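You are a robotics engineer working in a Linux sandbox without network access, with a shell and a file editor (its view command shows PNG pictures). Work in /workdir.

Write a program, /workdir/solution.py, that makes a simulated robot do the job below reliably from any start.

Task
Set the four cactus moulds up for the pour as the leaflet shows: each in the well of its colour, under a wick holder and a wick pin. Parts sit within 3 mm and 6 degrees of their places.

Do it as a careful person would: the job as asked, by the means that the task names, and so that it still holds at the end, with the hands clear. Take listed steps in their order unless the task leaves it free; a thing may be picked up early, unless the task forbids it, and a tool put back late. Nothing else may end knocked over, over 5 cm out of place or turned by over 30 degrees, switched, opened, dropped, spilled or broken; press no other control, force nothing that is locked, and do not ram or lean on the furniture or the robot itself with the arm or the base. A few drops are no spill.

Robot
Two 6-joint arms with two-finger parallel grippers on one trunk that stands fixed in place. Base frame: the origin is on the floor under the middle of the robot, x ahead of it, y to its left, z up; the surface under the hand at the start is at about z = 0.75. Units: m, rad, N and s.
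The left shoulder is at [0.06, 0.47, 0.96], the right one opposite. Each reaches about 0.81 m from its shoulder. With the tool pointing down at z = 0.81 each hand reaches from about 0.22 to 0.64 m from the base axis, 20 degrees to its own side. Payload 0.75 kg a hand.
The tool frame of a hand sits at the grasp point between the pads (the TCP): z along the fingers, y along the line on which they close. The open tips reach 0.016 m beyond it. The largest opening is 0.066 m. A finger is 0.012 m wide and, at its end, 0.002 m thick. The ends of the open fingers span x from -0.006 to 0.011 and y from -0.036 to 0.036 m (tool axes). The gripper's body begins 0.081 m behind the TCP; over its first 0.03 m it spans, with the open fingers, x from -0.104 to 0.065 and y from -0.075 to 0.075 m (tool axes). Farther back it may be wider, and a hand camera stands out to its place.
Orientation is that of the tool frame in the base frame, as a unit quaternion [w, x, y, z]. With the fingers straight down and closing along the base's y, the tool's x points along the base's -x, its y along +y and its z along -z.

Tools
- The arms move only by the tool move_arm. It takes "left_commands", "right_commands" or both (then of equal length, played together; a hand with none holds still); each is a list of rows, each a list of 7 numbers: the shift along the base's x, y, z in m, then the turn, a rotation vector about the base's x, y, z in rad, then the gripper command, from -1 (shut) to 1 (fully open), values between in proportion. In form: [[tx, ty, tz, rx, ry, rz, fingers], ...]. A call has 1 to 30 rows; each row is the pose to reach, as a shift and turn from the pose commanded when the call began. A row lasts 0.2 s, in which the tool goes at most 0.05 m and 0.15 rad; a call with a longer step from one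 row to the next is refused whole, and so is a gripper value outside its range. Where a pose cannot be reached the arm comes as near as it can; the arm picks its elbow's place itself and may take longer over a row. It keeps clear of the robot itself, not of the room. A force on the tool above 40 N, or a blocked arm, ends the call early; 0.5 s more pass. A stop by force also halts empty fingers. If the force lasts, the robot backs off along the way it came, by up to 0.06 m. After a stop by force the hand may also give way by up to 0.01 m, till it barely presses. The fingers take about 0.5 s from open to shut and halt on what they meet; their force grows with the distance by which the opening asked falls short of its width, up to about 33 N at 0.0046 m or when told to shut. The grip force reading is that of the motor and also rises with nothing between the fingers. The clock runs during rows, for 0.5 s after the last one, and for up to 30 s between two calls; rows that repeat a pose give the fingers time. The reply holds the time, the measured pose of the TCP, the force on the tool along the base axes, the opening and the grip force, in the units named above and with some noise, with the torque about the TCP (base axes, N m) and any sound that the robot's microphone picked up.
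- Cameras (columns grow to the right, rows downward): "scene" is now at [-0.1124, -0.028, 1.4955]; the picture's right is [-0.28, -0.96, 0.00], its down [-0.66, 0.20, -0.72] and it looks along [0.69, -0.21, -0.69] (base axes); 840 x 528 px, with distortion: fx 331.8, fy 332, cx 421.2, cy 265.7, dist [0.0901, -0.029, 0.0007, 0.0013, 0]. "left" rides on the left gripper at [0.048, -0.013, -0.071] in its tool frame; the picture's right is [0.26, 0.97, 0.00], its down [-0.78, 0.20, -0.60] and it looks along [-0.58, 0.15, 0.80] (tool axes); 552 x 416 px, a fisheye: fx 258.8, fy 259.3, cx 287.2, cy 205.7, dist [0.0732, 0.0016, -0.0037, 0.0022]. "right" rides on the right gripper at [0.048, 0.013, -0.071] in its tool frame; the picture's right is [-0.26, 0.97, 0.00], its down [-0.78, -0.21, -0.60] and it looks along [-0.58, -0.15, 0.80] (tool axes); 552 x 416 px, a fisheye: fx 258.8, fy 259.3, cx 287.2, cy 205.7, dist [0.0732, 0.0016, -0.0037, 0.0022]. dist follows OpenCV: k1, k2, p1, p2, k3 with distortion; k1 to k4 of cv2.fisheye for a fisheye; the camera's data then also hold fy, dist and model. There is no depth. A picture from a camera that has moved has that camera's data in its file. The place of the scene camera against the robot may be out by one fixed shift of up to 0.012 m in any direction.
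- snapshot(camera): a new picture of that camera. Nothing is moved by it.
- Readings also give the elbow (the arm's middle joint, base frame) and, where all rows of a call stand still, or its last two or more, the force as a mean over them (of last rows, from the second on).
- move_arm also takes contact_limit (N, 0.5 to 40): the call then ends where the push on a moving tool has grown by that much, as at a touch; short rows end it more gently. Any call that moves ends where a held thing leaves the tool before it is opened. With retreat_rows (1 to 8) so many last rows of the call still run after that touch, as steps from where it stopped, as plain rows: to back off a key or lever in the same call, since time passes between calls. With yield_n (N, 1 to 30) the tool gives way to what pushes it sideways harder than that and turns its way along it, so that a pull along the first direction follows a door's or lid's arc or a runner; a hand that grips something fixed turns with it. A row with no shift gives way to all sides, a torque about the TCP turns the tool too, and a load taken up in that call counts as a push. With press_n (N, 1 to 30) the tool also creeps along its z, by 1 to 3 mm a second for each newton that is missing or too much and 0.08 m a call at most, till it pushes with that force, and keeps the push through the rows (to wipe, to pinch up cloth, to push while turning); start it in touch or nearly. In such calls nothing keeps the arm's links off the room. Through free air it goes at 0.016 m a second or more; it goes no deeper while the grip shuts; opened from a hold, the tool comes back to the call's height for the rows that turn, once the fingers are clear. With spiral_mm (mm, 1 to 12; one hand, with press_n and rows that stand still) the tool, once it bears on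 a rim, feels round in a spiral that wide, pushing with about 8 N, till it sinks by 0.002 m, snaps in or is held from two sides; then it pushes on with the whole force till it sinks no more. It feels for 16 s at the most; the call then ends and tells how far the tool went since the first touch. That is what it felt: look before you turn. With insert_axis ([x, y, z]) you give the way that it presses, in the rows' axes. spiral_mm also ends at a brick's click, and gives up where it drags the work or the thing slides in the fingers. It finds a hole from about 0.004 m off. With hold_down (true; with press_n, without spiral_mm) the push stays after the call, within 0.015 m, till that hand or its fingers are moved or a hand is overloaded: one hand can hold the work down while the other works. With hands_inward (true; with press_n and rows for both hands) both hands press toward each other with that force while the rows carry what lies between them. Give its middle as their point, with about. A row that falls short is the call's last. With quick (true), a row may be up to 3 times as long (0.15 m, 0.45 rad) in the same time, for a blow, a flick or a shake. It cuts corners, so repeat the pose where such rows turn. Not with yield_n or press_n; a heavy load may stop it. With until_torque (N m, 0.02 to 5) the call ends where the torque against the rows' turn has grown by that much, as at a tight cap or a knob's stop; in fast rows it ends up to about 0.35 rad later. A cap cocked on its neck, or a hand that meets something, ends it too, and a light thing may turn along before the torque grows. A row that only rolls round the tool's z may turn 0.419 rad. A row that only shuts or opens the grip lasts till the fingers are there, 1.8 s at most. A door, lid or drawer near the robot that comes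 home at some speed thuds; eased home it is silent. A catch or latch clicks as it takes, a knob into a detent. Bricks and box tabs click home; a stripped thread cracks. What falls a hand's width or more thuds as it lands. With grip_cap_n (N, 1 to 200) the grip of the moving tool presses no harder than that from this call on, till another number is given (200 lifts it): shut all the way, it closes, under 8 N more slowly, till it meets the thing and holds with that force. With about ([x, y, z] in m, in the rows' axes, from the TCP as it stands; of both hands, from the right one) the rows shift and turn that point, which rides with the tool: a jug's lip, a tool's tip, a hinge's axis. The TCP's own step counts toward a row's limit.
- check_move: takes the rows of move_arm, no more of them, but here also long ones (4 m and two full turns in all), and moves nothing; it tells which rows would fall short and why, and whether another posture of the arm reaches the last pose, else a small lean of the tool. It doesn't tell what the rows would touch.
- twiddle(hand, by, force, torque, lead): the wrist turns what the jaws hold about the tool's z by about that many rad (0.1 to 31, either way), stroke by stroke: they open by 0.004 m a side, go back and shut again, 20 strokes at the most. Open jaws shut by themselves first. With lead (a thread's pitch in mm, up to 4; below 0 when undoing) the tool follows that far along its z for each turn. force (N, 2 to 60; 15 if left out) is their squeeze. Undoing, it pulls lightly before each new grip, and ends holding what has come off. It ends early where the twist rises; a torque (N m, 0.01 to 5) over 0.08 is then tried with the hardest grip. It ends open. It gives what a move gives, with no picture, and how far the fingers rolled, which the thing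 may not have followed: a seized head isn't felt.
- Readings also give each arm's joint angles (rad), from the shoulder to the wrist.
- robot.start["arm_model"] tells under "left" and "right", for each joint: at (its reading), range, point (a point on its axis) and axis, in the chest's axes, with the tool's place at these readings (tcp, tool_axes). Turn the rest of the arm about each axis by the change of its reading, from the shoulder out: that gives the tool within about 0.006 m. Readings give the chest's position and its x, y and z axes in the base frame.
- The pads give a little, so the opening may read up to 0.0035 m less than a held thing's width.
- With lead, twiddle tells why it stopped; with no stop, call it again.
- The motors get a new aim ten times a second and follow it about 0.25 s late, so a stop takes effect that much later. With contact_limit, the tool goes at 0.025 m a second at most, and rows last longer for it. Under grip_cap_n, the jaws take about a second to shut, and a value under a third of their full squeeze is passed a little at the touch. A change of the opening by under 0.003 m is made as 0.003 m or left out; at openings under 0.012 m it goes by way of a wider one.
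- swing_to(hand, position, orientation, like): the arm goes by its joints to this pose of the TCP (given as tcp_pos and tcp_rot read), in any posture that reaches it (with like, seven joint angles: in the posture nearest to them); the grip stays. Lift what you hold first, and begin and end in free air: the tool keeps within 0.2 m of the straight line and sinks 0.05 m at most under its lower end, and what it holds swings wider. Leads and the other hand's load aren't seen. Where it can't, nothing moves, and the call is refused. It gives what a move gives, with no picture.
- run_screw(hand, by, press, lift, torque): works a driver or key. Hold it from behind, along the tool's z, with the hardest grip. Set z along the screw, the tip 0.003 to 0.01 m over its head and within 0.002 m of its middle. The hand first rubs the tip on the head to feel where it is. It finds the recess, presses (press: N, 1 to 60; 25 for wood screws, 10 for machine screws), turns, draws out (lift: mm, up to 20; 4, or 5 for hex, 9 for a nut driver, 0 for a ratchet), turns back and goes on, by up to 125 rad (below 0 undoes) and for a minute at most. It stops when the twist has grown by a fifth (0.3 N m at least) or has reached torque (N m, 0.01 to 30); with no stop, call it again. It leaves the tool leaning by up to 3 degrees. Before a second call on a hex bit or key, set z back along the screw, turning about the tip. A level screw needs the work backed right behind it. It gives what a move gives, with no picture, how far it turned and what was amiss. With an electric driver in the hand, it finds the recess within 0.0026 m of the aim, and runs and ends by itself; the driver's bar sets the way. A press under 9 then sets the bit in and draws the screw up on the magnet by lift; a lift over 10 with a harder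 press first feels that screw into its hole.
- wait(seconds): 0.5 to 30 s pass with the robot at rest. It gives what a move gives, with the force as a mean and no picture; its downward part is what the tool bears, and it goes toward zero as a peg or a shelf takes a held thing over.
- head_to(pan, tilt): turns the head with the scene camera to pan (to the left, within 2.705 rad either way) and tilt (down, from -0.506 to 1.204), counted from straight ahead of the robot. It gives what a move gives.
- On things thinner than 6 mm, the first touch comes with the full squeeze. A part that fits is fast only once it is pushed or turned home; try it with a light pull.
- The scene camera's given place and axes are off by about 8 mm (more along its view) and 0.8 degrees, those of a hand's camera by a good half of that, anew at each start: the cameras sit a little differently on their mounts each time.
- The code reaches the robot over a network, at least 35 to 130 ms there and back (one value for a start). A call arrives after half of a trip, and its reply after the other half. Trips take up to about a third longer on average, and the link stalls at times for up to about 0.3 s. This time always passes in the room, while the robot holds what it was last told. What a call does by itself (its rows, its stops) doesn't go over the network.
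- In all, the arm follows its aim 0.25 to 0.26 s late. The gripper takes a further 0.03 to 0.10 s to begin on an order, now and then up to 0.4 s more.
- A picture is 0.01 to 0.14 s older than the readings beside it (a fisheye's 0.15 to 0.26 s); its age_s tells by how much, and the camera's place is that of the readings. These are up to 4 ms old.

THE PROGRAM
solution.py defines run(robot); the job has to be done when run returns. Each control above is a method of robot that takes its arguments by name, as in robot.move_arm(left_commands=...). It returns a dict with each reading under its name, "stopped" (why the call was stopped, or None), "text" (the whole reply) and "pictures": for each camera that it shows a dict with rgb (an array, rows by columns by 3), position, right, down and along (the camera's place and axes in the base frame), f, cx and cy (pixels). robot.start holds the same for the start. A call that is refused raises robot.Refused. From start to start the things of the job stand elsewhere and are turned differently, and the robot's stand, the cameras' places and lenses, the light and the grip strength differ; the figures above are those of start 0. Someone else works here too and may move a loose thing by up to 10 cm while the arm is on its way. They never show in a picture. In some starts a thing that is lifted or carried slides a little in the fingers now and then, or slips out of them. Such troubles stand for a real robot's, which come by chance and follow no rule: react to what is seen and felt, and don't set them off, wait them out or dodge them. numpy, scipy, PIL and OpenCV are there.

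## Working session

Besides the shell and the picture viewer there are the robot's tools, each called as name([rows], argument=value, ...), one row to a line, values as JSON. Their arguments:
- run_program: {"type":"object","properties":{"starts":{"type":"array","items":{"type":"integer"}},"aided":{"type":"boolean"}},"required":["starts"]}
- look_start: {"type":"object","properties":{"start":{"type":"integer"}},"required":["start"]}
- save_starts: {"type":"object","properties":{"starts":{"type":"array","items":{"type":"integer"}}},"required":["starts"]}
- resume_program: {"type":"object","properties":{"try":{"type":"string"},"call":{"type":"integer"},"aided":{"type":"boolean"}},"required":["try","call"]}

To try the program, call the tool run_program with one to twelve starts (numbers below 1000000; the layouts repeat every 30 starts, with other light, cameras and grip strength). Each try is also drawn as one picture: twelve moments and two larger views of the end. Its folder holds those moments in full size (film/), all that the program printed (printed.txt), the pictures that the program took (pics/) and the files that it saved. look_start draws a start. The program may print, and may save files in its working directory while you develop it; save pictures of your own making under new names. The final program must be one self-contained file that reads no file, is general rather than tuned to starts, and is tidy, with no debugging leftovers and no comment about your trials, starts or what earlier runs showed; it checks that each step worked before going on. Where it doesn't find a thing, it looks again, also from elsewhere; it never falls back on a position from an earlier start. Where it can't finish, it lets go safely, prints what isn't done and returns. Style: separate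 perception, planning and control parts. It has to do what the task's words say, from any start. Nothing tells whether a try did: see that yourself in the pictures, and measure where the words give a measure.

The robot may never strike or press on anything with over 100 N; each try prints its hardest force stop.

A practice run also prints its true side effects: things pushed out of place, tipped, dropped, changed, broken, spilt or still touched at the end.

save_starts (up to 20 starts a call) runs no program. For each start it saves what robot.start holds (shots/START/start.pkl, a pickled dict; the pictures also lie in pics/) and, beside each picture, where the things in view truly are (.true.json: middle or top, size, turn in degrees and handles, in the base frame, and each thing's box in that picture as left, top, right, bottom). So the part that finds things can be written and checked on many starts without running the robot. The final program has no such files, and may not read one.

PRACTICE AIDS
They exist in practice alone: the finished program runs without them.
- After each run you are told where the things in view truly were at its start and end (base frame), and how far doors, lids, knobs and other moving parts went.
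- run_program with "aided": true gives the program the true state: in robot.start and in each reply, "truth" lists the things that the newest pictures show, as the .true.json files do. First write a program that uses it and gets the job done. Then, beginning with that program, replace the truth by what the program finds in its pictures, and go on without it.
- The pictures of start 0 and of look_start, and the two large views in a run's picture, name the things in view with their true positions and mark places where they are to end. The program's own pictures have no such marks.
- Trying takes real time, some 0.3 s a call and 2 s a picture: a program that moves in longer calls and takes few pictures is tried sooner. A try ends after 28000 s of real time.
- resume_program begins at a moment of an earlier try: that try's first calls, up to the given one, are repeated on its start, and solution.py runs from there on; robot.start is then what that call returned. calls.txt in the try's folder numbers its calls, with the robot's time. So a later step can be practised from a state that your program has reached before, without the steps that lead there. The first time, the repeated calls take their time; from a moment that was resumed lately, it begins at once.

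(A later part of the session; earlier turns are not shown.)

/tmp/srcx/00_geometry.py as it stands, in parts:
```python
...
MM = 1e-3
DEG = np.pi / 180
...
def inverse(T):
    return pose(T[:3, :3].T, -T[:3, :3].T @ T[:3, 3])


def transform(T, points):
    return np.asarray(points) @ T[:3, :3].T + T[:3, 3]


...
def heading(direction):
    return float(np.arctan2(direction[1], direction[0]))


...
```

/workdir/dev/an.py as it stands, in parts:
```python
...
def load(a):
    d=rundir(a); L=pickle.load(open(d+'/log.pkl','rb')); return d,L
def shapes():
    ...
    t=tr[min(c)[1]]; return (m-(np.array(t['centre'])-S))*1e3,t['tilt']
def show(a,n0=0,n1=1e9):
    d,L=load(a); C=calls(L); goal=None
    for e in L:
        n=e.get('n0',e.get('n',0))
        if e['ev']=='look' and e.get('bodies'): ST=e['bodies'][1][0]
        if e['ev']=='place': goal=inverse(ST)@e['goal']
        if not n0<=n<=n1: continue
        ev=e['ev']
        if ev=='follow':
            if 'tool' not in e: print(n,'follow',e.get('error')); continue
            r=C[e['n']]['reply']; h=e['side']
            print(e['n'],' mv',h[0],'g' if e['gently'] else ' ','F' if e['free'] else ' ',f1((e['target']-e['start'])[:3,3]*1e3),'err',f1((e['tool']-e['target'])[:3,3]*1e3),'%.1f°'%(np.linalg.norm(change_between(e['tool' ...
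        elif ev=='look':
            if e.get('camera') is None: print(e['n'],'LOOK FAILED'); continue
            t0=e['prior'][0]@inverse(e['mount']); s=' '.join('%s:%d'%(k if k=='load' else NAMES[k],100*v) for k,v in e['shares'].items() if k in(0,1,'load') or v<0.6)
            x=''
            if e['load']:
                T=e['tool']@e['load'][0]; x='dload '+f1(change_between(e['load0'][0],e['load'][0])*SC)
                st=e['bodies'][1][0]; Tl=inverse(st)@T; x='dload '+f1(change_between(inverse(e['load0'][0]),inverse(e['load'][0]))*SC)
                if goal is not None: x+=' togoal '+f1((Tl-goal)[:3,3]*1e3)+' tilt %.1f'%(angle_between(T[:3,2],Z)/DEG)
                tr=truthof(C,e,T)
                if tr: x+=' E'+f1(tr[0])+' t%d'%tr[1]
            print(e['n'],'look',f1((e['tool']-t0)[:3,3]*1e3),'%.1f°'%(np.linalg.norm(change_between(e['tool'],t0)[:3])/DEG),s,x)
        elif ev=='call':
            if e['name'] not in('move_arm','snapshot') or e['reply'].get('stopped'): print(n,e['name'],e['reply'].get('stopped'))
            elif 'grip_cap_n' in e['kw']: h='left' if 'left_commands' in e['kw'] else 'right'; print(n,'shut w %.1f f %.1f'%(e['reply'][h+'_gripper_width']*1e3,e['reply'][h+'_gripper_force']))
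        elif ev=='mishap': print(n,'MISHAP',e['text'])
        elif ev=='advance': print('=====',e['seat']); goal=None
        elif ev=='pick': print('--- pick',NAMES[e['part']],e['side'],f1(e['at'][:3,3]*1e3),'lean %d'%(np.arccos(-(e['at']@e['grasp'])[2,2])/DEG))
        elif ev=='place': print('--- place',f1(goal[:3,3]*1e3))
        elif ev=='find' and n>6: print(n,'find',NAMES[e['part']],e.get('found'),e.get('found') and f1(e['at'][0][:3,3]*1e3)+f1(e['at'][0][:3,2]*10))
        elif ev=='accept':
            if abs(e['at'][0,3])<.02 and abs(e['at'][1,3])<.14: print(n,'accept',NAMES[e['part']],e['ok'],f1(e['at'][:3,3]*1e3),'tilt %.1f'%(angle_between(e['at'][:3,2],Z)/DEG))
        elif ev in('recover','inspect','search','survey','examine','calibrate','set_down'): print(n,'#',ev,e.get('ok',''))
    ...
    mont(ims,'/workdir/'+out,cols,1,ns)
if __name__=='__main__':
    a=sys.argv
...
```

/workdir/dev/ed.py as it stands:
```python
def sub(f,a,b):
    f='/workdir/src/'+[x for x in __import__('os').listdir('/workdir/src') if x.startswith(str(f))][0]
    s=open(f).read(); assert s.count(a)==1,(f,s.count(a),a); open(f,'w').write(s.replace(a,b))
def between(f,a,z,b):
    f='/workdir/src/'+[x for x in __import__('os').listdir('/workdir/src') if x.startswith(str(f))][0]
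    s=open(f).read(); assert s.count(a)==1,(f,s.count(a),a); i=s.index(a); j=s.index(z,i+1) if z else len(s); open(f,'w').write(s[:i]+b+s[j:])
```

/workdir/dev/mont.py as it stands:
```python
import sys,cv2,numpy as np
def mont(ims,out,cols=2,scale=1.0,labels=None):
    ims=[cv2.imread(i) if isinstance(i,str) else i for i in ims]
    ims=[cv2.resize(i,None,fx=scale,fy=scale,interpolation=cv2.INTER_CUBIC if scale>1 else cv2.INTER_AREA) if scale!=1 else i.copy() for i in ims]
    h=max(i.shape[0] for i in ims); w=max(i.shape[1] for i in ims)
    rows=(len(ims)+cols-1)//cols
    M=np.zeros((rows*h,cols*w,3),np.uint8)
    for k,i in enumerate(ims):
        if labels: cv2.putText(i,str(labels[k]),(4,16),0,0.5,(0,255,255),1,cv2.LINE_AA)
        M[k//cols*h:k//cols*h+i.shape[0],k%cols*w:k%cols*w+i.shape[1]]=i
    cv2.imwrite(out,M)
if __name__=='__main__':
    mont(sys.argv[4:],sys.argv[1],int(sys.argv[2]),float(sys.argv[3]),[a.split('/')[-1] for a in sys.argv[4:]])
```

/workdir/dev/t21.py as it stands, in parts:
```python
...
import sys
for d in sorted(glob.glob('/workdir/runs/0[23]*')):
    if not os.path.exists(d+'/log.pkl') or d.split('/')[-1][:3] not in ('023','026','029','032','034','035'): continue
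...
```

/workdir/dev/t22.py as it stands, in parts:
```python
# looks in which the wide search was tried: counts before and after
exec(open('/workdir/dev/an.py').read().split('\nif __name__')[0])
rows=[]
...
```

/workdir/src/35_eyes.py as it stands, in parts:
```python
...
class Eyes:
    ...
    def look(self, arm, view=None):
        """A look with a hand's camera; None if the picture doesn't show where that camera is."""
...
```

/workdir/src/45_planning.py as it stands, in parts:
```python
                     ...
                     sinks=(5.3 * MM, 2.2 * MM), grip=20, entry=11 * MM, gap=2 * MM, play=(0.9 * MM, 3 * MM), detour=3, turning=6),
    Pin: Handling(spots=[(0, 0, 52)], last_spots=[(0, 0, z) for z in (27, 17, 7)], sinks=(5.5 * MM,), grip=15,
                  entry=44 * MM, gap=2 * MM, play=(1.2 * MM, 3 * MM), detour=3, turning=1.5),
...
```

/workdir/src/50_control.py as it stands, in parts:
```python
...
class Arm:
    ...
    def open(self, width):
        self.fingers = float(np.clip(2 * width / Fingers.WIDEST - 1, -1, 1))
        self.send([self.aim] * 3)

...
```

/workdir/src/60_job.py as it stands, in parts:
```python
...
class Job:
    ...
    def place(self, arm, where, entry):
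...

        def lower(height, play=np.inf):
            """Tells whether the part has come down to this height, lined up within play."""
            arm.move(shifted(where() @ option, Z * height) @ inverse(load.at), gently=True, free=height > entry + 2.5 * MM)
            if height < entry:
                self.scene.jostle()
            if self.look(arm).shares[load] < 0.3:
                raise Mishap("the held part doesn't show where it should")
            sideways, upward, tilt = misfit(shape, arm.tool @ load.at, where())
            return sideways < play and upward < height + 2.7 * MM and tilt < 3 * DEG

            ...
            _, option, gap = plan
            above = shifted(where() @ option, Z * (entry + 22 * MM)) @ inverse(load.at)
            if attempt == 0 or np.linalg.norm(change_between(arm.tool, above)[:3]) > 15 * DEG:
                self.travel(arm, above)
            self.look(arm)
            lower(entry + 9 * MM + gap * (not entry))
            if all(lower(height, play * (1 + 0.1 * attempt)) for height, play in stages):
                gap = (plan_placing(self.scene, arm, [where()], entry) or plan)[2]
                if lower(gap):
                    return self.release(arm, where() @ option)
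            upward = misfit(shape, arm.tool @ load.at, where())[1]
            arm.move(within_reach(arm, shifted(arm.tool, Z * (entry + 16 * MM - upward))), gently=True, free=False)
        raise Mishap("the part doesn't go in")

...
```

View /workdir/v/a.png

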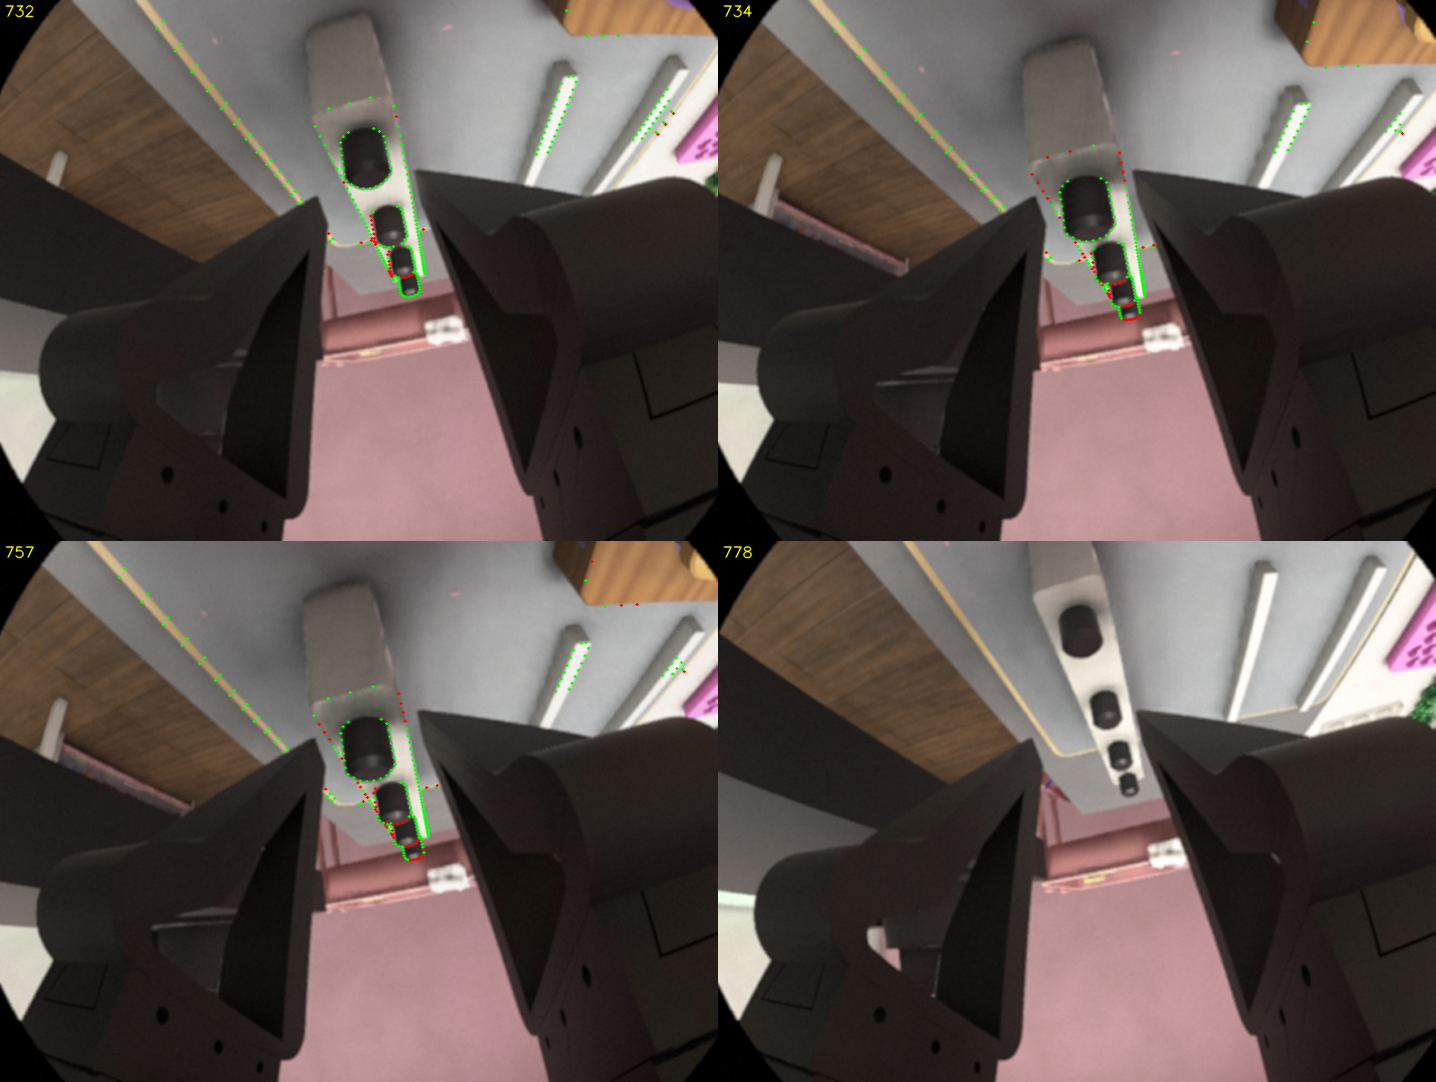

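```bash
cd /workdir; cat src/10_shapes.py
```

```text
# ============================================================================== shapes
# A shape has its origin in the middle of its foot, with z up.  It gives
#   edges(eye)  the edges that show from a viewpoint
#   solids      convex bodies that hide what lies behind them
#   pieces      the corners of convex bodies that a hand must keep clear of
#   points      points on its outline, to search for it by
#   probe       how far to either side of that outline its colour and the ground's are looked for

COLOURS = ("purple", "yellow", "blue", "pink")
RGB = {
    "wood": (170, 115, 75), "wood side": (85, 55, 32), "post": (225, 170, 115),
    "post side": (135, 88, 48), "brass": (170, 100, 25), "board": (140, 138, 138),
    "border": (215, 180, 130), "white": (208, 198, 188), "white side": (125, 118, 108),
    "holder": (225, 172, 100), "hole": (95, 58, 35), "black": (45, 40, 42), "shadow": (90, 88, 88),
    "purple ring": (170, 120, 190), "yellow ring": (228, 198, 92),
    "blue ring": (155, 185, 220), "pink ring": (245, 162, 178),
    "purple": (135, 88, 165), "yellow": (205, 172, 48), "blue": (85, 135, 178), "pink": (205, 105, 135),
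}
GROUNDS = ("board", "shadow", "wood", "white")
DARK_FLOOR = 15.0           # added to a pixel's value before it is used in a ratio

# point, tangent, outward direction, expected colour step outward (zero: any), weight in a fit, and how sure it is to show
Edges = namedtuple("Edges", "point tangent outward step weight sure")


def log_colour(name):
    return np.log(np.array(RGB[name]) + DARK_FLOOR)


def colour_step(inner, outer):
    return log_colour(outer) - log_colour(inner)


def hue(logs):
    """Log colours without their brightness, which shading makes unreliable."""
    return logs - logs.mean(-1, keepdims=True)


def make_edges(point, tangent, outward, step, weight=1.0):
    shape = np.shape(point)
    return Edges(np.asarray(point), np.broadcast_to(tangent, shape), np.broadcast_to(outward, shape),
                 np.broadcast_to(step, shape), np.broadcast_to(weight, shape[:1]), np.ones(shape[0]))


def join(parts):
    return Edges(*(np.concatenate(column) for column in zip(*parts)))


def select(edges, which):
    return Edges(*(column[which] for column in edges))


def moved_edges(edges, T):
    R = T[:3, :3]
    return edges._replace(point=transform(T, edges.point), tangent=edges.tangent @ R.T, outward=edges.outward @ R.T)


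def line(a, b, count, outward, step, weight=1.0):
    a, b = np.array(a, float), np.array(b, float)
    along = (np.arange(count)[:, None] + 0.5) / count
    return make_edges(a + (b - a) * along, unit(b - a), np.array(outward, float), step, weight)


def spokes(count, first=0.0, last=2 * np.pi):
    angle = first + (last - first) * (np.arange(count) + 0.5) / count
    return np.stack([np.cos(angle), np.sin(angle), 0 * angle], 1)


def circle(centre, radius, count, step, weight=1.0, first=0.0, last=2 * np.pi):
    out = spokes(count, first, last)
    return make_edges(np.array(centre) + radius * out, np.cross(Z, out), out, step, weight)


def rod_sides(foot, radius, low, high, count, eye, step, weight=1.0):
    """The two outlines of an upright rod, as seen from eye."""
    foot = np.array([foot[0], foot[1], 0.0])
    towards = (eye - foot) * [1, 1, 0]
    cosine = radius / max(np.linalg.norm(towards), 1.01 * radius)
    towards = unit(towards)
    parts = []
    for side in (-1, 1):
        out = towards * cosine + side * np.cross(Z, towards) * np.sqrt(1 - cosine ** 2)
        parts.append(line(foot + radius * out + Z * low, foot + radius * out + Z * high, count, out, step, weight))
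    return join(parts)


def box_top(centre, half, height, inset, pitch, eye, to_side, to_ground, weight=1.0):
    """The rim of a box's top.  A rim whose side face shows only as a sliver is left out."""
    centre, parts = np.array(centre, float), []
    for axis in (0, 1):
        along, reach = np.eye(3)[1 - axis], half[1 - axis] - inset
        for side in (-1, 1):
            out = side * np.eye(3)[axis]
            middle = centre + out * half[axis]
            rim = line(middle - along * reach, middle + along * reach, max(2, int(2 * reach / pitch)), out, to_ground, weight)
            sight = eye - rim.point
            side_angle = height * (sight @ out) / np.sum(sight ** 2, 1)
            rim = rim._replace(step=np.where(side_angle[:, None] > 0, to_side, to_ground))
            parts.append(select(rim, (side_angle < 0) | (side_angle > 0.012)))
    return join(parts)


def outline(points, eye, count, step, weight=1.0):
    """The outline of the convex body round these points, as seen from eye."""
    axis = unit(points.mean(0) - eye)
    across = unit(np.cross(axis, np.eye(3)[np.argmin(np.abs(axis))]))
    plane = np.array([across, np.cross(axis, across)])
    flat = (points - eye) @ plane.T / ((points - eye) @ axis)[:, None]
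    corner = ConvexHull(flat).vertices
    after = np.roll(corner, -1)
    sides = flat[after] - flat[corner]
    length = np.linalg.norm(sides, axis=1)
    ends = np.cumsum(length)
    at = (np.arange(count) + 0.5) / count * ends[-1]
    k = np.searchsorted(ends, at)
    share = ((at - ends[k]) / length[k] + 1)[:, None]
    first, second = points[corner[k]], points[after[k]]
    outward = unit(sides[k] @ [[0, -1], [1, 0]]) @ plane
    return make_edges(first + share * (second - first), unit(second - first), outward, step, weight)


def lathe(profile, count=36):
    """Points on a body of revolution with this list of (radius, height)."""
    return np.vstack([radius * spokes(count) + Z * height for radius, height in profile])


def solid(points):
    """The faces (normal, offset) of the convex body round these points."""
    return np.unique(np.round(ConvexHull(points).equations, 7), axis=0)


def filled(corners, counts):
    """A grid of points in a body whose eight corners are listed like those of a box."""
    points = np.reshape(corners, (2, 2, 2, 3))
    for axis, count in enumerate(counts):
        share = np.linspace(0, 1, count)
        points = np.moveaxis(np.tensordot(np.stack([1 - share, share], 1), points, (1, axis)), 0, axis)
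    return points.reshape(-1, 3)


def box_corners(centre, half_x, half_y, low, high):
    return np.array([[centre[0] + i * half_x, centre[1] + j * half_y, z]
                     for i in (-1, 1) for j in (-1, 1) for z in (low, high)])


class Stand:
    """The wooden stand: four wells along y, each ringed in its colour, between two posts with pegs."""
    HALF = (53.8 * MM, 164.9 * MM)
    TOP, WELL, WELL_FLOOR, POST_TOP, PEG_TOP = 22.4 * MM, 26.5 * MM, 8 * MM, 49 * MM, 60 * MM
    RING, POST_X, POST_HALF, PEG = (28.13 * MM, 31.8 * MM), 41 * MM, 6.85 * MM, 1.73 * MM
    WELL_Y = dict(zip(COLOURS, (-120 * MM, -40 * MM, 40 * MM, 120 * MM)))
    colour, probe = "wood", 12 * MM

    def __init__(self):
        self.posts = [(side * self.POST_X, y) for y in self.WELL_Y.values() for side in (-1, 1)]
        self.points = box_corners((0, 0), *self.HALF, 0, self.TOP - 0.5 * MM)
        blocks = [self.points] + [box_corners(post, 7 * MM, 7 * MM, 0, self.POST_TOP - 0.3 * MM) for post in self.posts]
        self.solids = [solid(block) for block in blocks]
        self.pieces = blocks + [box_corners(post, self.PEG, self.PEG, 0, self.PEG_TOP) for post in self.posts]
        self.pits = [self.WELL * spokes(24) + [0, y, self.WELL_FLOOR] for y in self.WELL_Y.values()]

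    def edges(self, eye):
        parts = [box_top((0, 0, self.TOP - 0.4 * MM), self.HALF, self.TOP, 8 * MM, 7 * MM, eye,
                         colour_step("wood", "wood side"), hue(colour_step("wood", "board")), 0.4)]
        for colour, y in self.WELL_Y.items():
            step = colour_step("wood", colour + " ring")
            parts.append(circle((0, y, self.TOP), self.RING[0], 40, step))
            parts.append(circle((0, y, self.TOP), self.RING[1], 40, -step))
        for post in self.posts:
            parts.append(box_top((*post, self.POST_TOP), (self.POST_HALF,) * 2, self.POST_TOP - self.TOP, 1 * MM,
                                 2.9 * MM, eye, colour_step("post", "post side"), colour_step("post", "wood")))
            parts.append(rod_sides(post, self.PEG, self.POST_TOP + 2 * MM, self.PEG_TOP - 3 * MM, 3, eye,
                                   colour_step("brass", "post"), 0.7))
        return join(parts)


class Board:
    """The board under the kit, with its border, the holders' rails and the pins' block.  Its origin is on its face."""
    HALF, BORDER, THICKNESS = (130 * MM, 360 * MM), 3.7 * MM, 9 * MM
    STAND = (60 * MM, 0, 0)
    RAILS = ((25 * MM, -270 * MM), (95 * MM, -270 * MM))
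    RAIL_HALF, RAIL_TOP = (3.9 * MM, 75 * MM), 12 * MM
    BLOCK, BLOCK_HALF, BLOCK_TOP = (-70 * MM, -245 * MM), (11.9 * MM, 90 * MM), 47 * MM
    BLOCK_HOLES = np.array([[-70, -170 - 50 * k, 47] for k in range(4)]) * MM
    probe = 12 * MM

    def __init__(self):
        self.solids = [solid(box_corners(self.BLOCK, *self.BLOCK_HALF, 0, self.BLOCK_TOP - 0.3 * MM))]
        self.pieces = [box_corners((0, 0), *self.HALF, -self.THICKNESS, 0),
                       box_corners(self.BLOCK, *self.BLOCK_HALF, 0, self.BLOCK_TOP)]
        self.pieces += [box_corners(rail, *self.RAIL_HALF, 0, self.RAIL_TOP) for rail in self.RAILS]
        self.pits = [box_corners(hole, 2 * MM, 2 * MM, 0, 0) for hole in self.BLOCK_HOLES]

    def edges(self, eye):
        step = colour_step("board", "border")
        inner = np.array(self.HALF) - self.BORDER
        to_side, to_board = colour_step("white", "white side"), colour_step("white", "board")
        parts = []
        for half, sign in ((inner, 1), (self.HALF, -1)):
            for axis in (0, 1):
                along = np.eye(3)[1 - axis] * (half[1 - axis] - 15 * MM)
                for side in (-1, 1):
                    out = side * np.eye(3)[axis]
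                    middle = out * half[axis]
                    parts.append(line(middle - along, middle + along, (60, 24)[axis], out, sign * step, 0.7))
        for rail in self.RAILS:
            parts.append(box_top((*rail, self.RAIL_TOP), self.RAIL_HALF, self.RAIL_TOP, 1.5 * MM, 5 * MM, eye,
                                 to_side, to_board, 0.7))
        parts.append(box_top((*self.BLOCK, self.BLOCK_TOP), self.BLOCK_HALF, self.BLOCK_TOP, 3 * MM, 4.5 * MM, eye,
                             to_side, to_board))
        return join(parts)


class Mould:
    """A ribbed barrel with a star-shaped mouth, and a hole for the wick in its base."""
    WIDTH, HEIGHT = 51 * MM, 40 * MM
    PROFILE = ((24.1 * MM, 0), (25.4 * MM, 7 * MM), (25.35 * MM, 32 * MM), (23.1 * MM, 40 * MM))
    SYMMETRY, STAR, HOLE = 16, (20 * MM, 14.5 * MM), 2.1 * MM
    probe, middle = 6 * MM, Z * 20 * MM

    def __init__(self, colour, squash=np.eye(3)):
        self.colour = colour
        self.points = lathe(self.PROFILE) @ squash
        self.solids = [solid(lathe([(23.5 * MM, 2 * MM), (23.5 * MM, 39 * MM)], 12) @ squash)]
        self.pieces = [self.points]
        half = np.pi / self.SYMMETRY
        corners = spokes(2 * self.SYMMETRY, -half / 2, 2 * np.pi - half / 2) * np.tile(self.STAR, self.SYMMETRY)[:, None]
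        corners = (corners + Z * self.HEIGHT) @ squash
        self.star = join([line(a + 0.2 * (b - a), a + 0.8 * (b - a), 2, unit(np.cross(b - a, Z)), np.full(3, 0.7))
                          for a, b in zip(corners, np.roll(corners, -1, 0))])
        self.hole = circle((0, 0, 0), self.HOLE, 12, np.full(3, 0.7))

    def squeezed(self, direction, width):
        """This mould as it looks when pressed to that width along that direction."""
        whole = self.HEIGHT if abs(direction[2]) > 0.7 else self.WIDTH
        return Mould(self.colour, np.eye(3) - np.outer(direction, direction) * max(1 - width / whole, 0))

    def edges(self, eye):
        ends = (self.star, eye - Z * self.HEIGHT), (self.hole, -eye)
        return join([outline(self.points, eye, 70, 0, 0.6)] + [edges for edges, way in ends if unit(way)[2] > 0.3])


class Holder:
    """A flat stick along x with round ends, chamfered edges and three countersunk holes."""
    LENGTH, WIDTH, HEIGHT, CHAMFER, SYMMETRY = 111.8 * MM, 13.8 * MM, 5 * MM, 0.8 * MM, 2
    HOLES = ((-41 * MM, 3.47 * MM), (0.0, 2.95 * MM), (41 * MM, 3.47 * MM))
    colour, probe, middle = "holder", 4 * MM, Z * 2.5 * MM

    def __init__(self):
        self.solids = [solid(box_corners((0, 0), 52 * MM, 6.3 * MM, 0.7 * MM, self.HEIGHT - 0.3 * MM))]
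        disc = lathe(((self.WIDTH / 2, 0), (self.WIDTH / 2, self.HEIGHT)), 12)
        self.points = np.vstack([disc + X * x for x in np.linspace(-0.5, 0.5, 15) * (self.LENGTH - self.WIDTH)])
        self.pieces = [self.points]
        top, straight, rim = self.HEIGHT, (self.LENGTH - self.WIDTH) / 2, []
        for side in (-1, 1):
            y, first = side * self.WIDTH / 2, -side * np.pi / 2
            rim.append(line((-straight, y, top), (straight, y, top), 18, side * Y, 0, 0.5))
            rim.append(circle((side * straight, 0, top), self.WIDTH / 2, 8, 0, 0.7, first, first + np.pi))
        self.rim = join(rim)
        self.holes = join([circle((x, 0, top), radius, 16, colour_step("hole", "holder"), 1.3) for x, radius in self.HOLES])

    def edges(self, eye):
        """The rim is the outline, except where a side shows: there it lies somewhere on the way down to that darker side."""
        rim, chamfer = self.rim, self.CHAMFER
        facing = np.sum(unit(eye - rim.point) * rim.outward, 1)[:, None]
        cases = [facing > 0.25, facing > 0, facing > -0.7]
        inward = np.select(cases, [chamfer / 2, chamfer / 4, 0], chamfer)
        down = np.select(cases, [chamfer / 2, self.HEIGHT / 2, chamfer], 0)
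        rim = rim._replace(point=rim.point - inward * rim.outward - down * Z, weight=rim.weight * (1 - 0.4 * cases[1][:, 0]),
                           step=cases[0] * np.array([-0.5, -0.5, -0.4]))
        return join([rim, self.holes])


class Pin:
    """A pointed steel shaft under a black head.  Its origin is the tip."""
    WIDTH, HEIGHT, SHAFT, SYMMETRY = 14 * MM, 60 * MM, 44 * MM, 24
    HEAD = ((5 * MM, SHAFT), (7 * MM, 46 * MM), (7 * MM, 58 * MM), (5.05 * MM, HEIGHT))
    RADIUS, POINT = 1.25 * MM, 4 * MM
    colour, probe, middle = "black", 4 * MM, Z * 52 * MM

    def __init__(self, held=False):
        self.shaft_sure = 1 if held else 0.2        # steel hardly shows on the grey board
        self.points = lathe(self.HEAD, 24)
        self.solids = [solid(lathe(((6.4 * MM, 45.5 * MM), (6.4 * MM, 58.5 * MM)), 12))]
        self.pieces = [self.points, lathe([(self.RADIUS, z) for z in np.linspace(0, self.SHAFT, 8)], 4)]
        self.cone = lathe(((0.55 * MM, 0), (self.RADIUS, self.POINT), (self.RADIUS, 2 * self.POINT)), 12)

    def edges(self, eye):
        point, low, high = outline(self.cone, eye, 16, 0, 1.2), 1.2 * self.POINT, self.SHAFT - 8 * MM
        count = int(angle_between(eye - Z * low, eye - Z * high) / 0.008) + 2       # the longer it looks, the more it counts
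        shaft = join([rod_sides((0, 0), self.RADIUS, low, high, count, eye, 0, 0.7),
                      select(point, point.point[:, 2] < 0.9 * self.POINT)])
        head = outline(self.points, eye, 28, colour_step("black", "white side"))
        return join([head, shaft._replace(sure=shaft.sure * self.shaft_sure)])


class Fingers:
    """The two fingers at some opening, in the tool frame."""
    TIP, TIP_HALF_WIDTH, WIDEST = np.array([2.5, 0, 16]) * MM, 5.5 * MM, 66 * MM
    WEDGE = np.array([[-1.2, 0, 16], [7, 0, 16], [-1.2, 2, 16], [8.4, 2, 16], [-29, 7.7, -60], [27, 8.2, -60],
                      [-25, 35, -60], [23.5, 35, -60]]) * MM
    KNUCKLE = np.array([[x, y, z] for x, z in ((18, -27), (28, -38), (31, -50), (28, -65), (0, -65))
                        for y in (0.11 * (16 - z), 35)]) * MM

    def __init__(self, width):
        self.width = width
        self.solids = [solid(self.placed(part, side)) for side in (-1, 1) for part in (self.WEDGE, self.KNUCKLE)]

    def placed(self, points, side):
        return (points + Y * self.width / 2) * [1, side, 1]

    def edges(self, eye):
        lines = (((9.06, 3.42, 12.72), (14.09, 14.55, -12.7), 12, (1, 1, 0)),
                 ((4.6, 0, 16), (0.2, 0, 16.05), 5, (0, 0, 1)),
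                 ((-2.7, 0.32, 12), (-20.8, 5.37, -37.3), 14, (-1, -1, 0)))
        return join([line(*self.placed(np.array([a, b]) * MM, side), count, np.array(outward) * [1, side, 1],
                          colour_step("black", "board")) for side in (-1, 1) for a, b, count, outward in lines])

    def skin(self):
        """Points all over both fingers."""
        points = np.vstack([filled(self.WEDGE, (12, 3, 4)), self.KNUCKLE])
        return np.vstack([self.placed(points, side) for side in (-1, 1)])
```

```bash
cd /workdir; export OMP_NUM_THREADS=1; cat dev/hook.py | head -70; cat > dev/t23.py <<'EOF'
import sys
src=open('/workdir/dev/an.py').read().split("if __name__")[0].split("\ncmd")[0]
sys.argv=sys.argv[:1]
exec(src[:src.index('def show(')])
rows=[]
for d in sorted(glob.glob('/workdir/runs/0[23]*')):
    if not os.path.exists(d+'/log.pkl'): continue
    try: L=pickle.load(open(d+'/log.pkl','rb'))
    except Exception as ex: continue
    pick=None; look=None
    for e in L:
        if e['ev']=='pick': pick=e
        elif e['ev']=='look' and e.get('camera') is not None: look=e
        elif e['ev']=='call' and 'grip_cap_n' in e.get('kw',{}) and pick is not None and pick['part']>=10:
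            h='left' if 'left_commands' in e['kw'] else 'right'
            w=e['reply'][h+'_gripper_width']*1e3
            board=look['bodies'][0][0]; T=inverse(board)@look['tool']; pin=inverse(board)@look['bodies'][pick['part']][0]
            if abs(pin[0,3]+0.07)<0.004 and pin[2,2]>0.9:
                lean=np.arccos(-T[2,2])/DEG
                c=lambda x: transform(T,np.array([[x,y,16] for y in (-12,12)])*MM)[:,2].min()*1e3-47
                rows.append((d.split('/')[-1],e['n'],h[0],lean,heading(-T[:3,0])/DEG,min(c(7),c(-1.2)),min(c(11),c(-6)),w))
            pick=None
print(len(rows))
rows.sort(key=lambda r:r[5])
for r in rows[:25]: print('%s %d %s lean %.0f head %.0f c7 %.1f c11 %.1f w %.1f'%r)
print()
for r in rows:
    if not 11<r[7]<15: print('%s %d %s lean %.0f head %.0f c7 %.1f c11 %.1f w %.1f'%r)
print()
rows.sort(key=lambda r:r[6])
for r in rows[:25]: print('%s %d %s lean %.0f head %.0f c7 %.1f c11 %.1f w %.1f'%r)
import collections; print(collections.Counter(int(round(r[3]/4))*4 for r in rows))
EOF
python3 dev/t23.py
```

```text
# ---- development hook
import pickle, time, traceback
_LOG = []
_run = run


class _Spy:
    def __init__(self, robot):
        self._robot, self.start, self.Refused, self.n, self.truth = robot, robot.start, robot.Refused, 0, None

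    def __getattr__(self, name):
        f = getattr(self._robot, name)

        def call(**kw):
            r = f(**kw)
            self.n += 1
            e = {k: v for k, v in r.items() if k not in ("pictures", "arm_model")}
            if name == "snapshot":
                e["pic"] = {k: v for k, v in r["pictures"][kw["camera"]].items() if k != "rgb"}
            _LOG.append(dict(ev="call", n=self.n, name=name, kw=kw, reply=e))
            return r
        return call


def _state(b):
    return None if b is None else (None if b.at is None else b.at.copy(), None if b.doubt is None else b.doubt.copy())


def _wrap(cls, name, before=None, after=None):
    f = getattr(cls, name)

    def g(self, *a, **k):
        e = dict(ev=name, n0=_SPY.n)
        if before:
            e.update(before(self, *a, **k))
        _LOG.append(e)
        t = time.process_time()
        try:
            r = f(self, *a, **k)
        except Exception as x:
            e["error"] = repr(x)
            if not isinstance(x, Mishap) and not hasattr(x, "noted"):
                x.noted = True
                _LOG.append(dict(ev="mishap", n=_SPY.n, text=traceback.format_exc()[-900:]))
            raise
        finally:
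            e["n"], e["cpu"] = _SPY.n, time.process_time() - t
        if after:
            e.update(after(self, r, *a, **k))
        return r
    g.__name__ = name
    setattr(cls, name, g)


def _all(scene):
    return [scene.board, scene.stand] + scene.parts


def _scene(s):
    B = _all(s)
    return dict(bodies=[_state(b) for b in B], lost=[B.index(b) for b in s.lost], seated={(k.kind.__name__, k.colour): B.index(b) for k, b in s.seated.items()})


def _pre_look(self, arm, *a, **k):
    c = arm.calibration
    return dict(side=arm.side, joints=arm.joints.copy(), width=arm.width, mount=c.mount.copy(), prior=c.camera(arm.joints), bodies0=[_state(b) for b in _all(self.scene)],
                lost=[_all(self.scene).index(b) for b in self.scene.lost], load0=_state(arm.load), squash=arm.load and getattr(arm.load.shape, 'points', None), held=_all(self.scene).index(arm.load.part) if arm.load else None)

287
036_start746 444 r lean 0 head 29 c7 1.1 c11 1.1 w 12.9
026_start246 428 r lean 8 head 31 c7 1.3 c11 0.7 w 13.0
026_start257 408 r lean 8 head 16 c7 1.3 c11 0.7 w 12.6
032_start503 399 r lean 16 head 59 c7 1.3 c11 0.2 w 13.0
036_start746 396 r lean 16 head 72 c7 1.4 c11 0.3 w 12.9
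032_start506 443 r lean 0 head 27 c7 1.4 c11 1.4 w 12.9
036_start734 455 r lean 8 head 13 c7 1.4 c11 0.8 w 12.8
032_start508 382 r lean 8 head 57 c7 1.4 c11 0.8 w 13.0
035_start617 343 r lean 8 head 28 c7 1.5 c11 1.0 w 12.7
032_start503 493 r lean 0 head 31 c7 1.5 c11 1.5 w 12.8
026_start235 393 r lean 8 head 30 c7 1.5 c11 1.0 w 12.9
033_start544 384 r lean 8 head 49 c7 1.5 c11 1.0 w 12.9
037_start774 489 r lean 27 head 75 c7 1.5 c11 -0.3 w 12.6
032_start509 287 r lean 8 head 75 c7 1.6 c11 1.0 w 12.8
034_start628 431 r lean 0 head 29 c7 1.6 c11 1.6 w 13.0
034_start617 317 r lean 8 head 48 c7 1.6 c11 1.0 w 12.7
023_start142 484 r lean 0 head 29 c7 1.6 c11 1.6 w 12.9
034_start610 376 r lean 7 head 45 c7 1.6 c11 1.1 w 12.7
035_start664 268 r lean 8 head 43 c7 1.6 c11 1.1 w 12.8
021_start37 318 r lean 22 head 74 c7 1.6 c11 0.1 w 12.7
033_start567 577 r lean 8 head 32 c7 1.7 c11 1.1 w 13.0
026_start257 360 r lean 8 head 44 c7 1.7 c11 1.2 w 12.8
035_start687 303 r lean 8 head 45 c7 1.7 c11 1.2 w 12.6
034_start628 399 r lean 8 head 88 c7 1.8 c11 1.2 w 13.0
032_start504 469 r lean 8 head 43 c7 1.8 c11 1.2 w 12.8

037_start772 735 r lean 35 head -88 c7 2.2 c11 -0.1 w 23.9
037_start772 758 r lean 35 head -89 c7 3.1 c11 0.8 w 23.9

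037_start774 489 r lean 27 head 75 c7 1.5 c11 -0.3 w 12.6
037_start772 735 r lean 35 head -88 c7 2.2 c11 -0.1 w 23.9
032_start506 361 l lean 35 head -75 c7 2.3 c11 -0.1 w 12.6
037_start802 385 r lean 35 head -92 c7 2.4 c11 0.1 w 12.9
034_start614 399 r lean 27 head 60 c7 1.9 c11 0.1 w 13.0
024_start38 634 r lean 27 head 72 c7 2.0 c11 0.1 w 12.6
021_start37 318 r lean 22 head 74 c7 1.6 c11 0.1 w 12.7
036_start742 362 r lean 35 head -90 c7 2.5 c11 0.2 w 12.9
032_start503 399 r lean 16 head 59 c7 1.3 c11 0.2 w 13.0
036_start746 396 r lean 16 head 72 c7 1.4 c11 0.3 w 12.9
023_start142 405 r lean 35 head -91 c7 2.7 c11 0.4 w 12.9
032_start504 445 r lean 28 head 76 c7 2.3 c11 0.4 w 12.8
034_start602 297 r lean 27 head -63 c7 2.3 c11 0.5 w 12.8
023_start134 527 r lean 27 head 60 c7 2.3 c11 0.5 w 13.0
020_start112 392 r lean 35 head -88 c7 2.9 c11 0.6 w 12.9
032_start502 315 r lean 35 head -87 c7 2.9 c11 0.6 w 12.9
036_start772 397 r lean 35 head -91 c7 3.0 c11 0.7 w 12.9
026_start257 408 r lean 8 head 16 c7 1.3 c11 0.7 w 12.6
032_start511 410 r lean 27 head 75 c7 2.5 c11 0.7 w 12.6
026_start246 428 r lean 8 head 31 c7 1.3 c11 0.7 w 13.0
036_start721 404 r lean 27 head 76 c7 2.6 c11 0.8 w 12.7
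032_start508 382 r lean 8 head 57 c7 1.4 c11 0.8 w 13.0
036_start734 455 r lean 8 head 13 c7 1.4 c11 0.8 w 12.8
037_start772 758 r lean 35 head -89 c7 3.1 c11 0.8 w 23.9
026_start224 471 r lean 27 head 61 c7 2.7 c11 0.8 w 13.0
Counter({8: 158, 0: 44, 16: 43, 28: 25, 36: 14, 24: 2, 20: 1})
```

```bash
cd /workdir; export OMP_NUM_THREADS=1; cp -r src /tmp/src_037; for f in 30_locating 45_planning 50_control 60_job; do cp /tmp/src_035/$f.py src/$f.py; done
cat > /tmp/e1.py <<'EOF'
exec(open('/workdir/dev/ed.py').read())
sub('45','spots=[(0, 0, 52)]','spots=[(0, 0, 53)]')
sub('60','''        def lower(height, play=np.inf):
            """Tells whether the part has come down to this height, lined up within play."""''','''        def lower(height, play=np.inf, leniency=1.0):
            """Tells whether the part has come down to this height, level and lined up within play."""''')
sub('60','return sideways < play and upward < height + 2.7 * MM and tilt < 3 * DEG','return sideways < play and upward < height + 2.7 * MM * leniency and tilt < 3 * DEG * leniency')
sub('60','''                if lower(gap):''','''                if lower(gap, leniency=1 if entry else 1 + 0.3 * attempt):      # on the bare board nothing can catch it''')
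EOF
python3 /tmp/e1.py; diff -r /tmp/src_035 src; cat dev/t3.py; cat dev/build.sh
```

```text
diff -r /tmp/src_035/35_eyes.py src/35_eyes.py
106c106,107
<         if share_matched(result.bodies) < 0.68 and sum(one.sought for one in result.bodies) > 30:
---
>         telling = sum(one.sought for one in result.bodies) > 60       # a few edges may match, or fail to, by chance
>         if telling and share_matched(result.bodies) < 0.68:
109c110,111
<             if (share_matched(wide.bodies) > share_matched(result.bodies) + 0.05
---
>             gained = sum(new.matched - old.matched for new, old in zip(wide.bodies, result.bodies))
>             if (gained > 18 and share_matched(wide.bodies) > share_matched(result.bodies) + 0.05
113,114c115
<         if (share_matched(result.bodies) < 0.45 and share_matched(result.bodies[:2]) < 0.7
<                 and sum(one.sought for one in result.bodies) > 30):
---
>         if telling and share_matched(result.bodies) < 0.45 and share_matched(result.bodies[:2]) < 0.7:
diff -r /tmp/src_035/45_planning.py src/45_planning.py
20c20
<     Pin: Handling(spots=[(0, 0, 52)], last_spots=[(0, 0, z) for z in (27, 17, 7)], sinks=(5.5 * MM,), grip=15,
---
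>     Pin: Handling(spots=[(0, 0, 53)], last_spots=[(0, 0, z) for z in (27, 17, 7)], sinks=(5.5 * MM,), grip=15,
diff -r /tmp/src_035/60_job.py src/60_job.py
231,232c231,232
<         def lower(height, play=np.inf):
<             """Tells whether the part has come down to this height, lined up within play."""
---
>         def lower(height, play=np.inf, leniency=1.0):
>             """Tells whether the part has come down to this height, level and lined up within play."""
239c239
<             return sideways < play and upward < height + 2.7 * MM and tilt < 3 * DEG
---
>             return sideways < play and upward < height + 2.7 * MM * leniency and tilt < 3 * DEG * leniency
253c253
<                 if lower(gap):
---
>                 if lower(gap, leniency=1 if entry else 1 + 0.3 * attempt):      # on the bare board nothing can catch it
exec(open('/workdir/dev/lib.py').read())
class R: pass
for s in list(map(int,sys.argv[1:])) or (0,1,2,3,4,6,10,17,22,27,28):
    r=R(); r.start=pickle.load(open(f'shots/{s}/start.pkl','rb'))
    T=json.load(open(f'shots/{s}/pics/000_scene.true.json')); T=T if isinstance(T,list) else T['things']
    S=[t['centre'] for t in T if t['name']=='mould stand'][0]
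    j=Job(r); sc=j.scene; B=kit(S)
    sc.stand.at,sc.board.at=B[0].at,B[1].at
    sc.lost=[]
    for p,b in zip(sc.parts[4:]+sc.parts[:4],B[2:]): p.at=b.at
    out=[]; t=time.time(); seated=[]
    for seat in SEATS:
        for _ in range(4):
            goal=sc.seat_pose(seat)
            part=min([p for p in sc.suited(seat) if p not in seated],key=lambda part: np.linalg.norm((part.at - goal)[:3, 3]))
            leg=plan_leg(sc,j.arms,part,goal,True)
            if leg is None: out.append('NONE'); part.at=goal; seated.append(part); break
            tool=part.at@leg.grasp; leg.arm.load=Load(part,inverse(leg.grasp),0.047,leg.keeps_turn); part.at=None
            at,opt,gap=plan_placing(sc,leg.arm,[goal if leg.stop is None else leg.stop],HANDLING[seat.kind].entry*(leg.stop is None)); t2=at@opt@leg.grasp
            part.at=at@opt; leg.arm.load=None
            st=leg.arm.calibration.postures(np.array([tool,t2]))[1]
            out.append('%s%s%d/%d>%d~%d%s%s%s'%(seat.kind.__name__[0]+seat.colour[:2],leg.arm.side[0].upper(),round(np.arccos(-tool[2,2])/DEG),heading(-tool[:3,0])/DEG,heading(-t2[:3,0])/DEG,100*st.max(),'T' if opt[0,0]<.999 else '','o' if seat.kind is Holder and abs(transform(leg.grasp,Fingers.TIP)[0])>.008 else '','' if leg.stop is None else '@%d,%d'%tuple((at[:2,3]-S[:2])*1e3)))
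            if leg.stop is None: seated.append(part); break
    print(s,S[:2],' '.join(out),'t %.1f'%(time.time()-t))
#!/bin/bash
cd /workdir; cat src/*.py "$@" > solution.py; python3 -c "import ast;ast.parse(open('solution.py').read())"; wc -l solution.py
```

```bash
cd /workdir; export OMP_NUM_THREADS=1
sed -i 's/leg=plan_leg(sc,j.arms,part,goal,True)/leg=plan_leg(sc,j.arms,part,goal)/; s/0.047,leg.keeps_turn)/0.047)/' dev/t3.py; dev/build.sh; cat dev/lib.py | head -8; python3 dev/t3.py
```

```text
2227 solution.py
import glob,pickle,sys,time,json
exec(''.join(open(f).read() for f in sorted(glob.glob('/workdir/src/*.py'))))
sys.path.insert(0,'/workdir/dev')
from mont import mont
np.set_printoptions(precision=2,suppress=True,linewidth=200)
def q2R(q): return Rotation.from_quat([q[1],q[2],q[3],q[0]]).as_matrix()
def dots(view,uv,scale=2,col=(0,255,0),im=None):
    if im is None: im=cv2.resize(view.rgb[...,::-1],None,fx=scale,fy=scale,interpolation=cv2.INTER_CUBIC)
0 [0.415, -0.07] MpuL8/-67>-67~82@-107,73 MpuR8/45>45~84 MyeL8/-45>-45~83@-107,73 MyeR8/45>45~84 MblL16/-45>-45~92 MpiL8/-45>-45~86 HpiR27/0>0~96 HblR8/0>0~91 HyeR0/0>0~84 HpuR0/0>0~75 PpiR16/59>59~95 PblR8/59>59~89 PyeR8/45>45~79 PpuR0/29>29~76 t 0.6
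1 [0.465, -0.07] MpuL8/-45>-45~87@-107,73 MpuR8/45>45~88 MyeL8/-45>-45~87@-107,73 MyeR8/45>45~88 MblL8/-67>-67~82@-107,105 MblR16/45>45~89 MpiL8/-45>-45~92 HpiR8/0>100~84@-107,41 HpiL16/-80>0~90T HblR16/0>0~93 HyeR8/0>0~86 HpuR8/0>0~78 PpiR27/75>75~95 PblR16/59>59~90 PyeR8/45>45~85 PpuR8/45>45~77 t 1.9
2 [0.415, -0.02] MpuL8/-67>-67~80@-107,41 MpuR8/45>45~86 MyeL22/-45>-45~93 MblL8/-45>-45~90 MpiL8/-45>-45~80 HpiR8/0>80~82@-107,9 HpiL8/-100>180~88 HblR16/0>0~95 HyeR8/0>0~87 HpuR8/0>0~77 PpiR27/-75>59~95T PblR16/75>75~91 PyeR8/59>59~85 PpuR8/45>45~76 t 1.5
3 [0.415, -0.12] MpuR16/45>45~94 MyeL8/-45>-45~85@-107,105 MyeR8/45>45~81 MblL8/-67>-67~80@-107,137 MblR8/45>45~86 MpiL8/-45>-45~93 HpiR8/0>0~95 HblR0/0>0~87 HyeR0/0>0~78 HpuR0/0>0~70 PpiR8/59>59~93 PblR8/75>75~83 PyeR0/29>29~79 PpuR0/14>14~71 t 0.7
4 [0.515, -0.22] MpuR16/45>45~88 MyeR22/22>22~96 MblR27/22>22~96 MpiL16/-45>-45~89@-107,233 MpiR16/45>45~89 HpiR8/0>0~93 HblR8/0>0~85 HyeR8/0>0~79 HpuR8/0>0~74 PpiR8/45>45~93 PblR8/29>29~85 PyeR8/14>14~79 PpuR8/14>14~74 t 0.5
6 [0.515, -0.12] MpuL8/-45>-45~91@-140,105 MpuR8/45>45~87 MyeL16/-45>-45~88@-140,105 MyeR8/45>45~87 MblL8/-45>-45~86@-140,137 MblR16/45>45~90 MpiL22/-45>-45~95 HpiR8/0>119~85@-107,41 HpiL31/-60>0~96T HblR16/0>0~92 HyeR8/0>0~87 HpuR8/0>0~80 PpiR22/45>45~95 PblR16/59>59~90 PyeR8/29>29~87 PpuR8/29>29~80 t 1.8
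10 [0.465, -0.12] MpuL8/-45>-45~82@-140,137 MpuR8/45>45~87 MyeL8/-45>-45~89@-107,105 MyeR8/45>45~85 MblL8/-45>-45~82@-140,137 MblR8/45>45~88 MpiL16/-45>-45~93 HpiR16/0>0~97 HblR8/0>0~90 HyeR8/0>0~81 HpuR8/0>0~73 PpiR16/59>59~94 PblR8/45>45~89 PyeR8/45>45~80 PpuR8/45>45~73 t 0.8
17 [0.465, -0.22] MpuR8/45>45~88 MyeR16/45>45~93 MblR16/45>45~96 MpiL8/-45>-45~88@-107,233 MpiR8/45>45~89 HpiR8/0>0~87 HblR8/0>0~79 HyeR8/0>0~72 HpuR8/0>0~66 PpiR8/45>45~86 PblR8/45>45~78 PyeR8/29>29~71 PpuR8/14>14~66 t 0.5
22 [0.465, -0.02] MpuL8/-45>-45~89@-107,9 MpuR8/45>45~86 MyeL8/-45>-45~89@-107,9 MyeR8/45>45~91 MblL8/-45>-45~95 MpiL8/-22>-22~86 HpiR8/0>100~87@-107,9 HpiL8/-80>180~94 HblR27/0>0~96 HyeR8/0>0~92 HpuR8/0>0~83 PpiL40/-75>-75~96 PblR22/75>75~94 PyeR8/45>45~91 PpuR8/45>45~82 t 1.6
27 [0.465, -0.17] MpuR16/45>45~90 MyeL16/-45>-45~87@-107,137 MyeR8/45>45~83 MblL8/-45>-45~87@-107,169 MblR8/45>45~87 MpiL27/-22>-22~95 HpiR8/0>0~93 HblR8/0>0~84 HyeR8/0>0~76 HpuR8/0>0~69 PpiR8/45>45~92 PblR8/45>45~83 PyeR8/45>45~76 PpuR8/29>29~69 t 0.6
28 [0.415, -0.17] MpuR8/45>45~91 MyeR16/45>45~94 MblL8/-67>-67~78@-107,201 MblR8/45>45~88 MpiL16/-45>-45~95 HpiR8/0>0~88 HblR0/0>0~82 HyeR0/0>0~73 HpuR0/0>0~66 PpiR8/75>75~87 PblR0/29>29~82 PyeR0/14>14~74 PpuR0/14>14~67 t 0.5
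```

```bash
cd /workdir; export OMP_NUM_THREADS=1
sed -i 's/spots=\[(0, 0, 53)\]/spots=[(0, 0, 52)]/' src/45_planning.py; python3 dev/t3.py 22 2 1 6 | sed 's/.*Ppi/Ppi/'; sed -i 's/spots=\[(0, 0, 52)\]/spots=[(0, 0, 53)]/' src/45_planning.py
cat >> dev/t23.py <<'EOF'
print()
for r in rows:
    if r[3]>30 or r[2]=='l': print('%s %d %s lean %.0f head %.0f c7 %.1f c11 %.1f w %.1f'%r, int(r[0].split('start')[1])%30)
EOF
python3 dev/t23.py | tail -22
```

```text
PpiL40/-75>-75~96 PblR22/75>75~94 PyeR8/45>45~91 PpuR8/45>45~82 t 1.7
PpiR27/-75>59~95T PblR16/75>75~91 PyeR8/59>59~85 PpuR0/29>29~81 t 1.7
PpiR27/75>75~95 PblR16/59>59~90 PyeR8/45>45~85 PpuR8/45>45~77 t 2.0
PpiR22/45>45~95 PblR16/59>59~90 PyeR8/29>29~87 PpuR8/29>29~80 t 1.9
026_start246 428 r lean 8 head 31 c7 1.3 c11 0.7 w 13.0
036_start721 404 r lean 27 head 76 c7 2.6 c11 0.8 w 12.7
032_start508 382 r lean 8 head 57 c7 1.4 c11 0.8 w 13.0
036_start734 455 r lean 8 head 13 c7 1.4 c11 0.8 w 12.8
037_start772 758 r lean 35 head -89 c7 3.1 c11 0.8 w 23.9
026_start224 471 r lean 27 head 61 c7 2.7 c11 0.8 w 13.0
Counter({8: 158, 0: 44, 16: 43, 28: 25, 36: 14, 24: 2, 20: 1})

037_start772 735 r lean 35 head -88 c7 2.2 c11 -0.1 w 23.9 22
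032_start506 361 l lean 35 head -75 c7 2.3 c11 -0.1 w 12.6 26
037_start802 385 r lean 35 head -92 c7 2.4 c11 0.1 w 12.9 22
036_start742 362 r lean 35 head -90 c7 2.5 c11 0.2 w 12.9 22
023_start142 405 r lean 35 head -91 c7 2.7 c11 0.4 w 12.9 22
020_start112 392 r lean 35 head -88 c7 2.9 c11 0.6 w 12.9 22
032_start502 315 r lean 35 head -87 c7 2.9 c11 0.6 w 12.9 22
036_start772 397 r lean 35 head -91 c7 3.0 c11 0.7 w 12.9 22
037_start772 758 r lean 35 head -89 c7 3.1 c11 0.8 w 23.9 22
026_start202 304 r lean 35 head -89 c7 3.3 c11 1.0 w 12.9 22
037_start772 782 r lean 35 head -91 c7 3.5 c11 1.2 w 12.9 22
034_start622 386 r lean 35 head -87 c7 3.6 c11 1.3 w 12.9 22
036_start746 363 l lean 35 head -73 c7 3.8 c11 1.5 w 12.9 26
037_start776 326 l lean 35 head -76 c7 4.2 c11 1.8 w 12.6 26
```

```bash
cd /workdir; cp -r src /tmp/src_038; dev/build.sh dev/hook.py
```

```text
2354 solution.py
```

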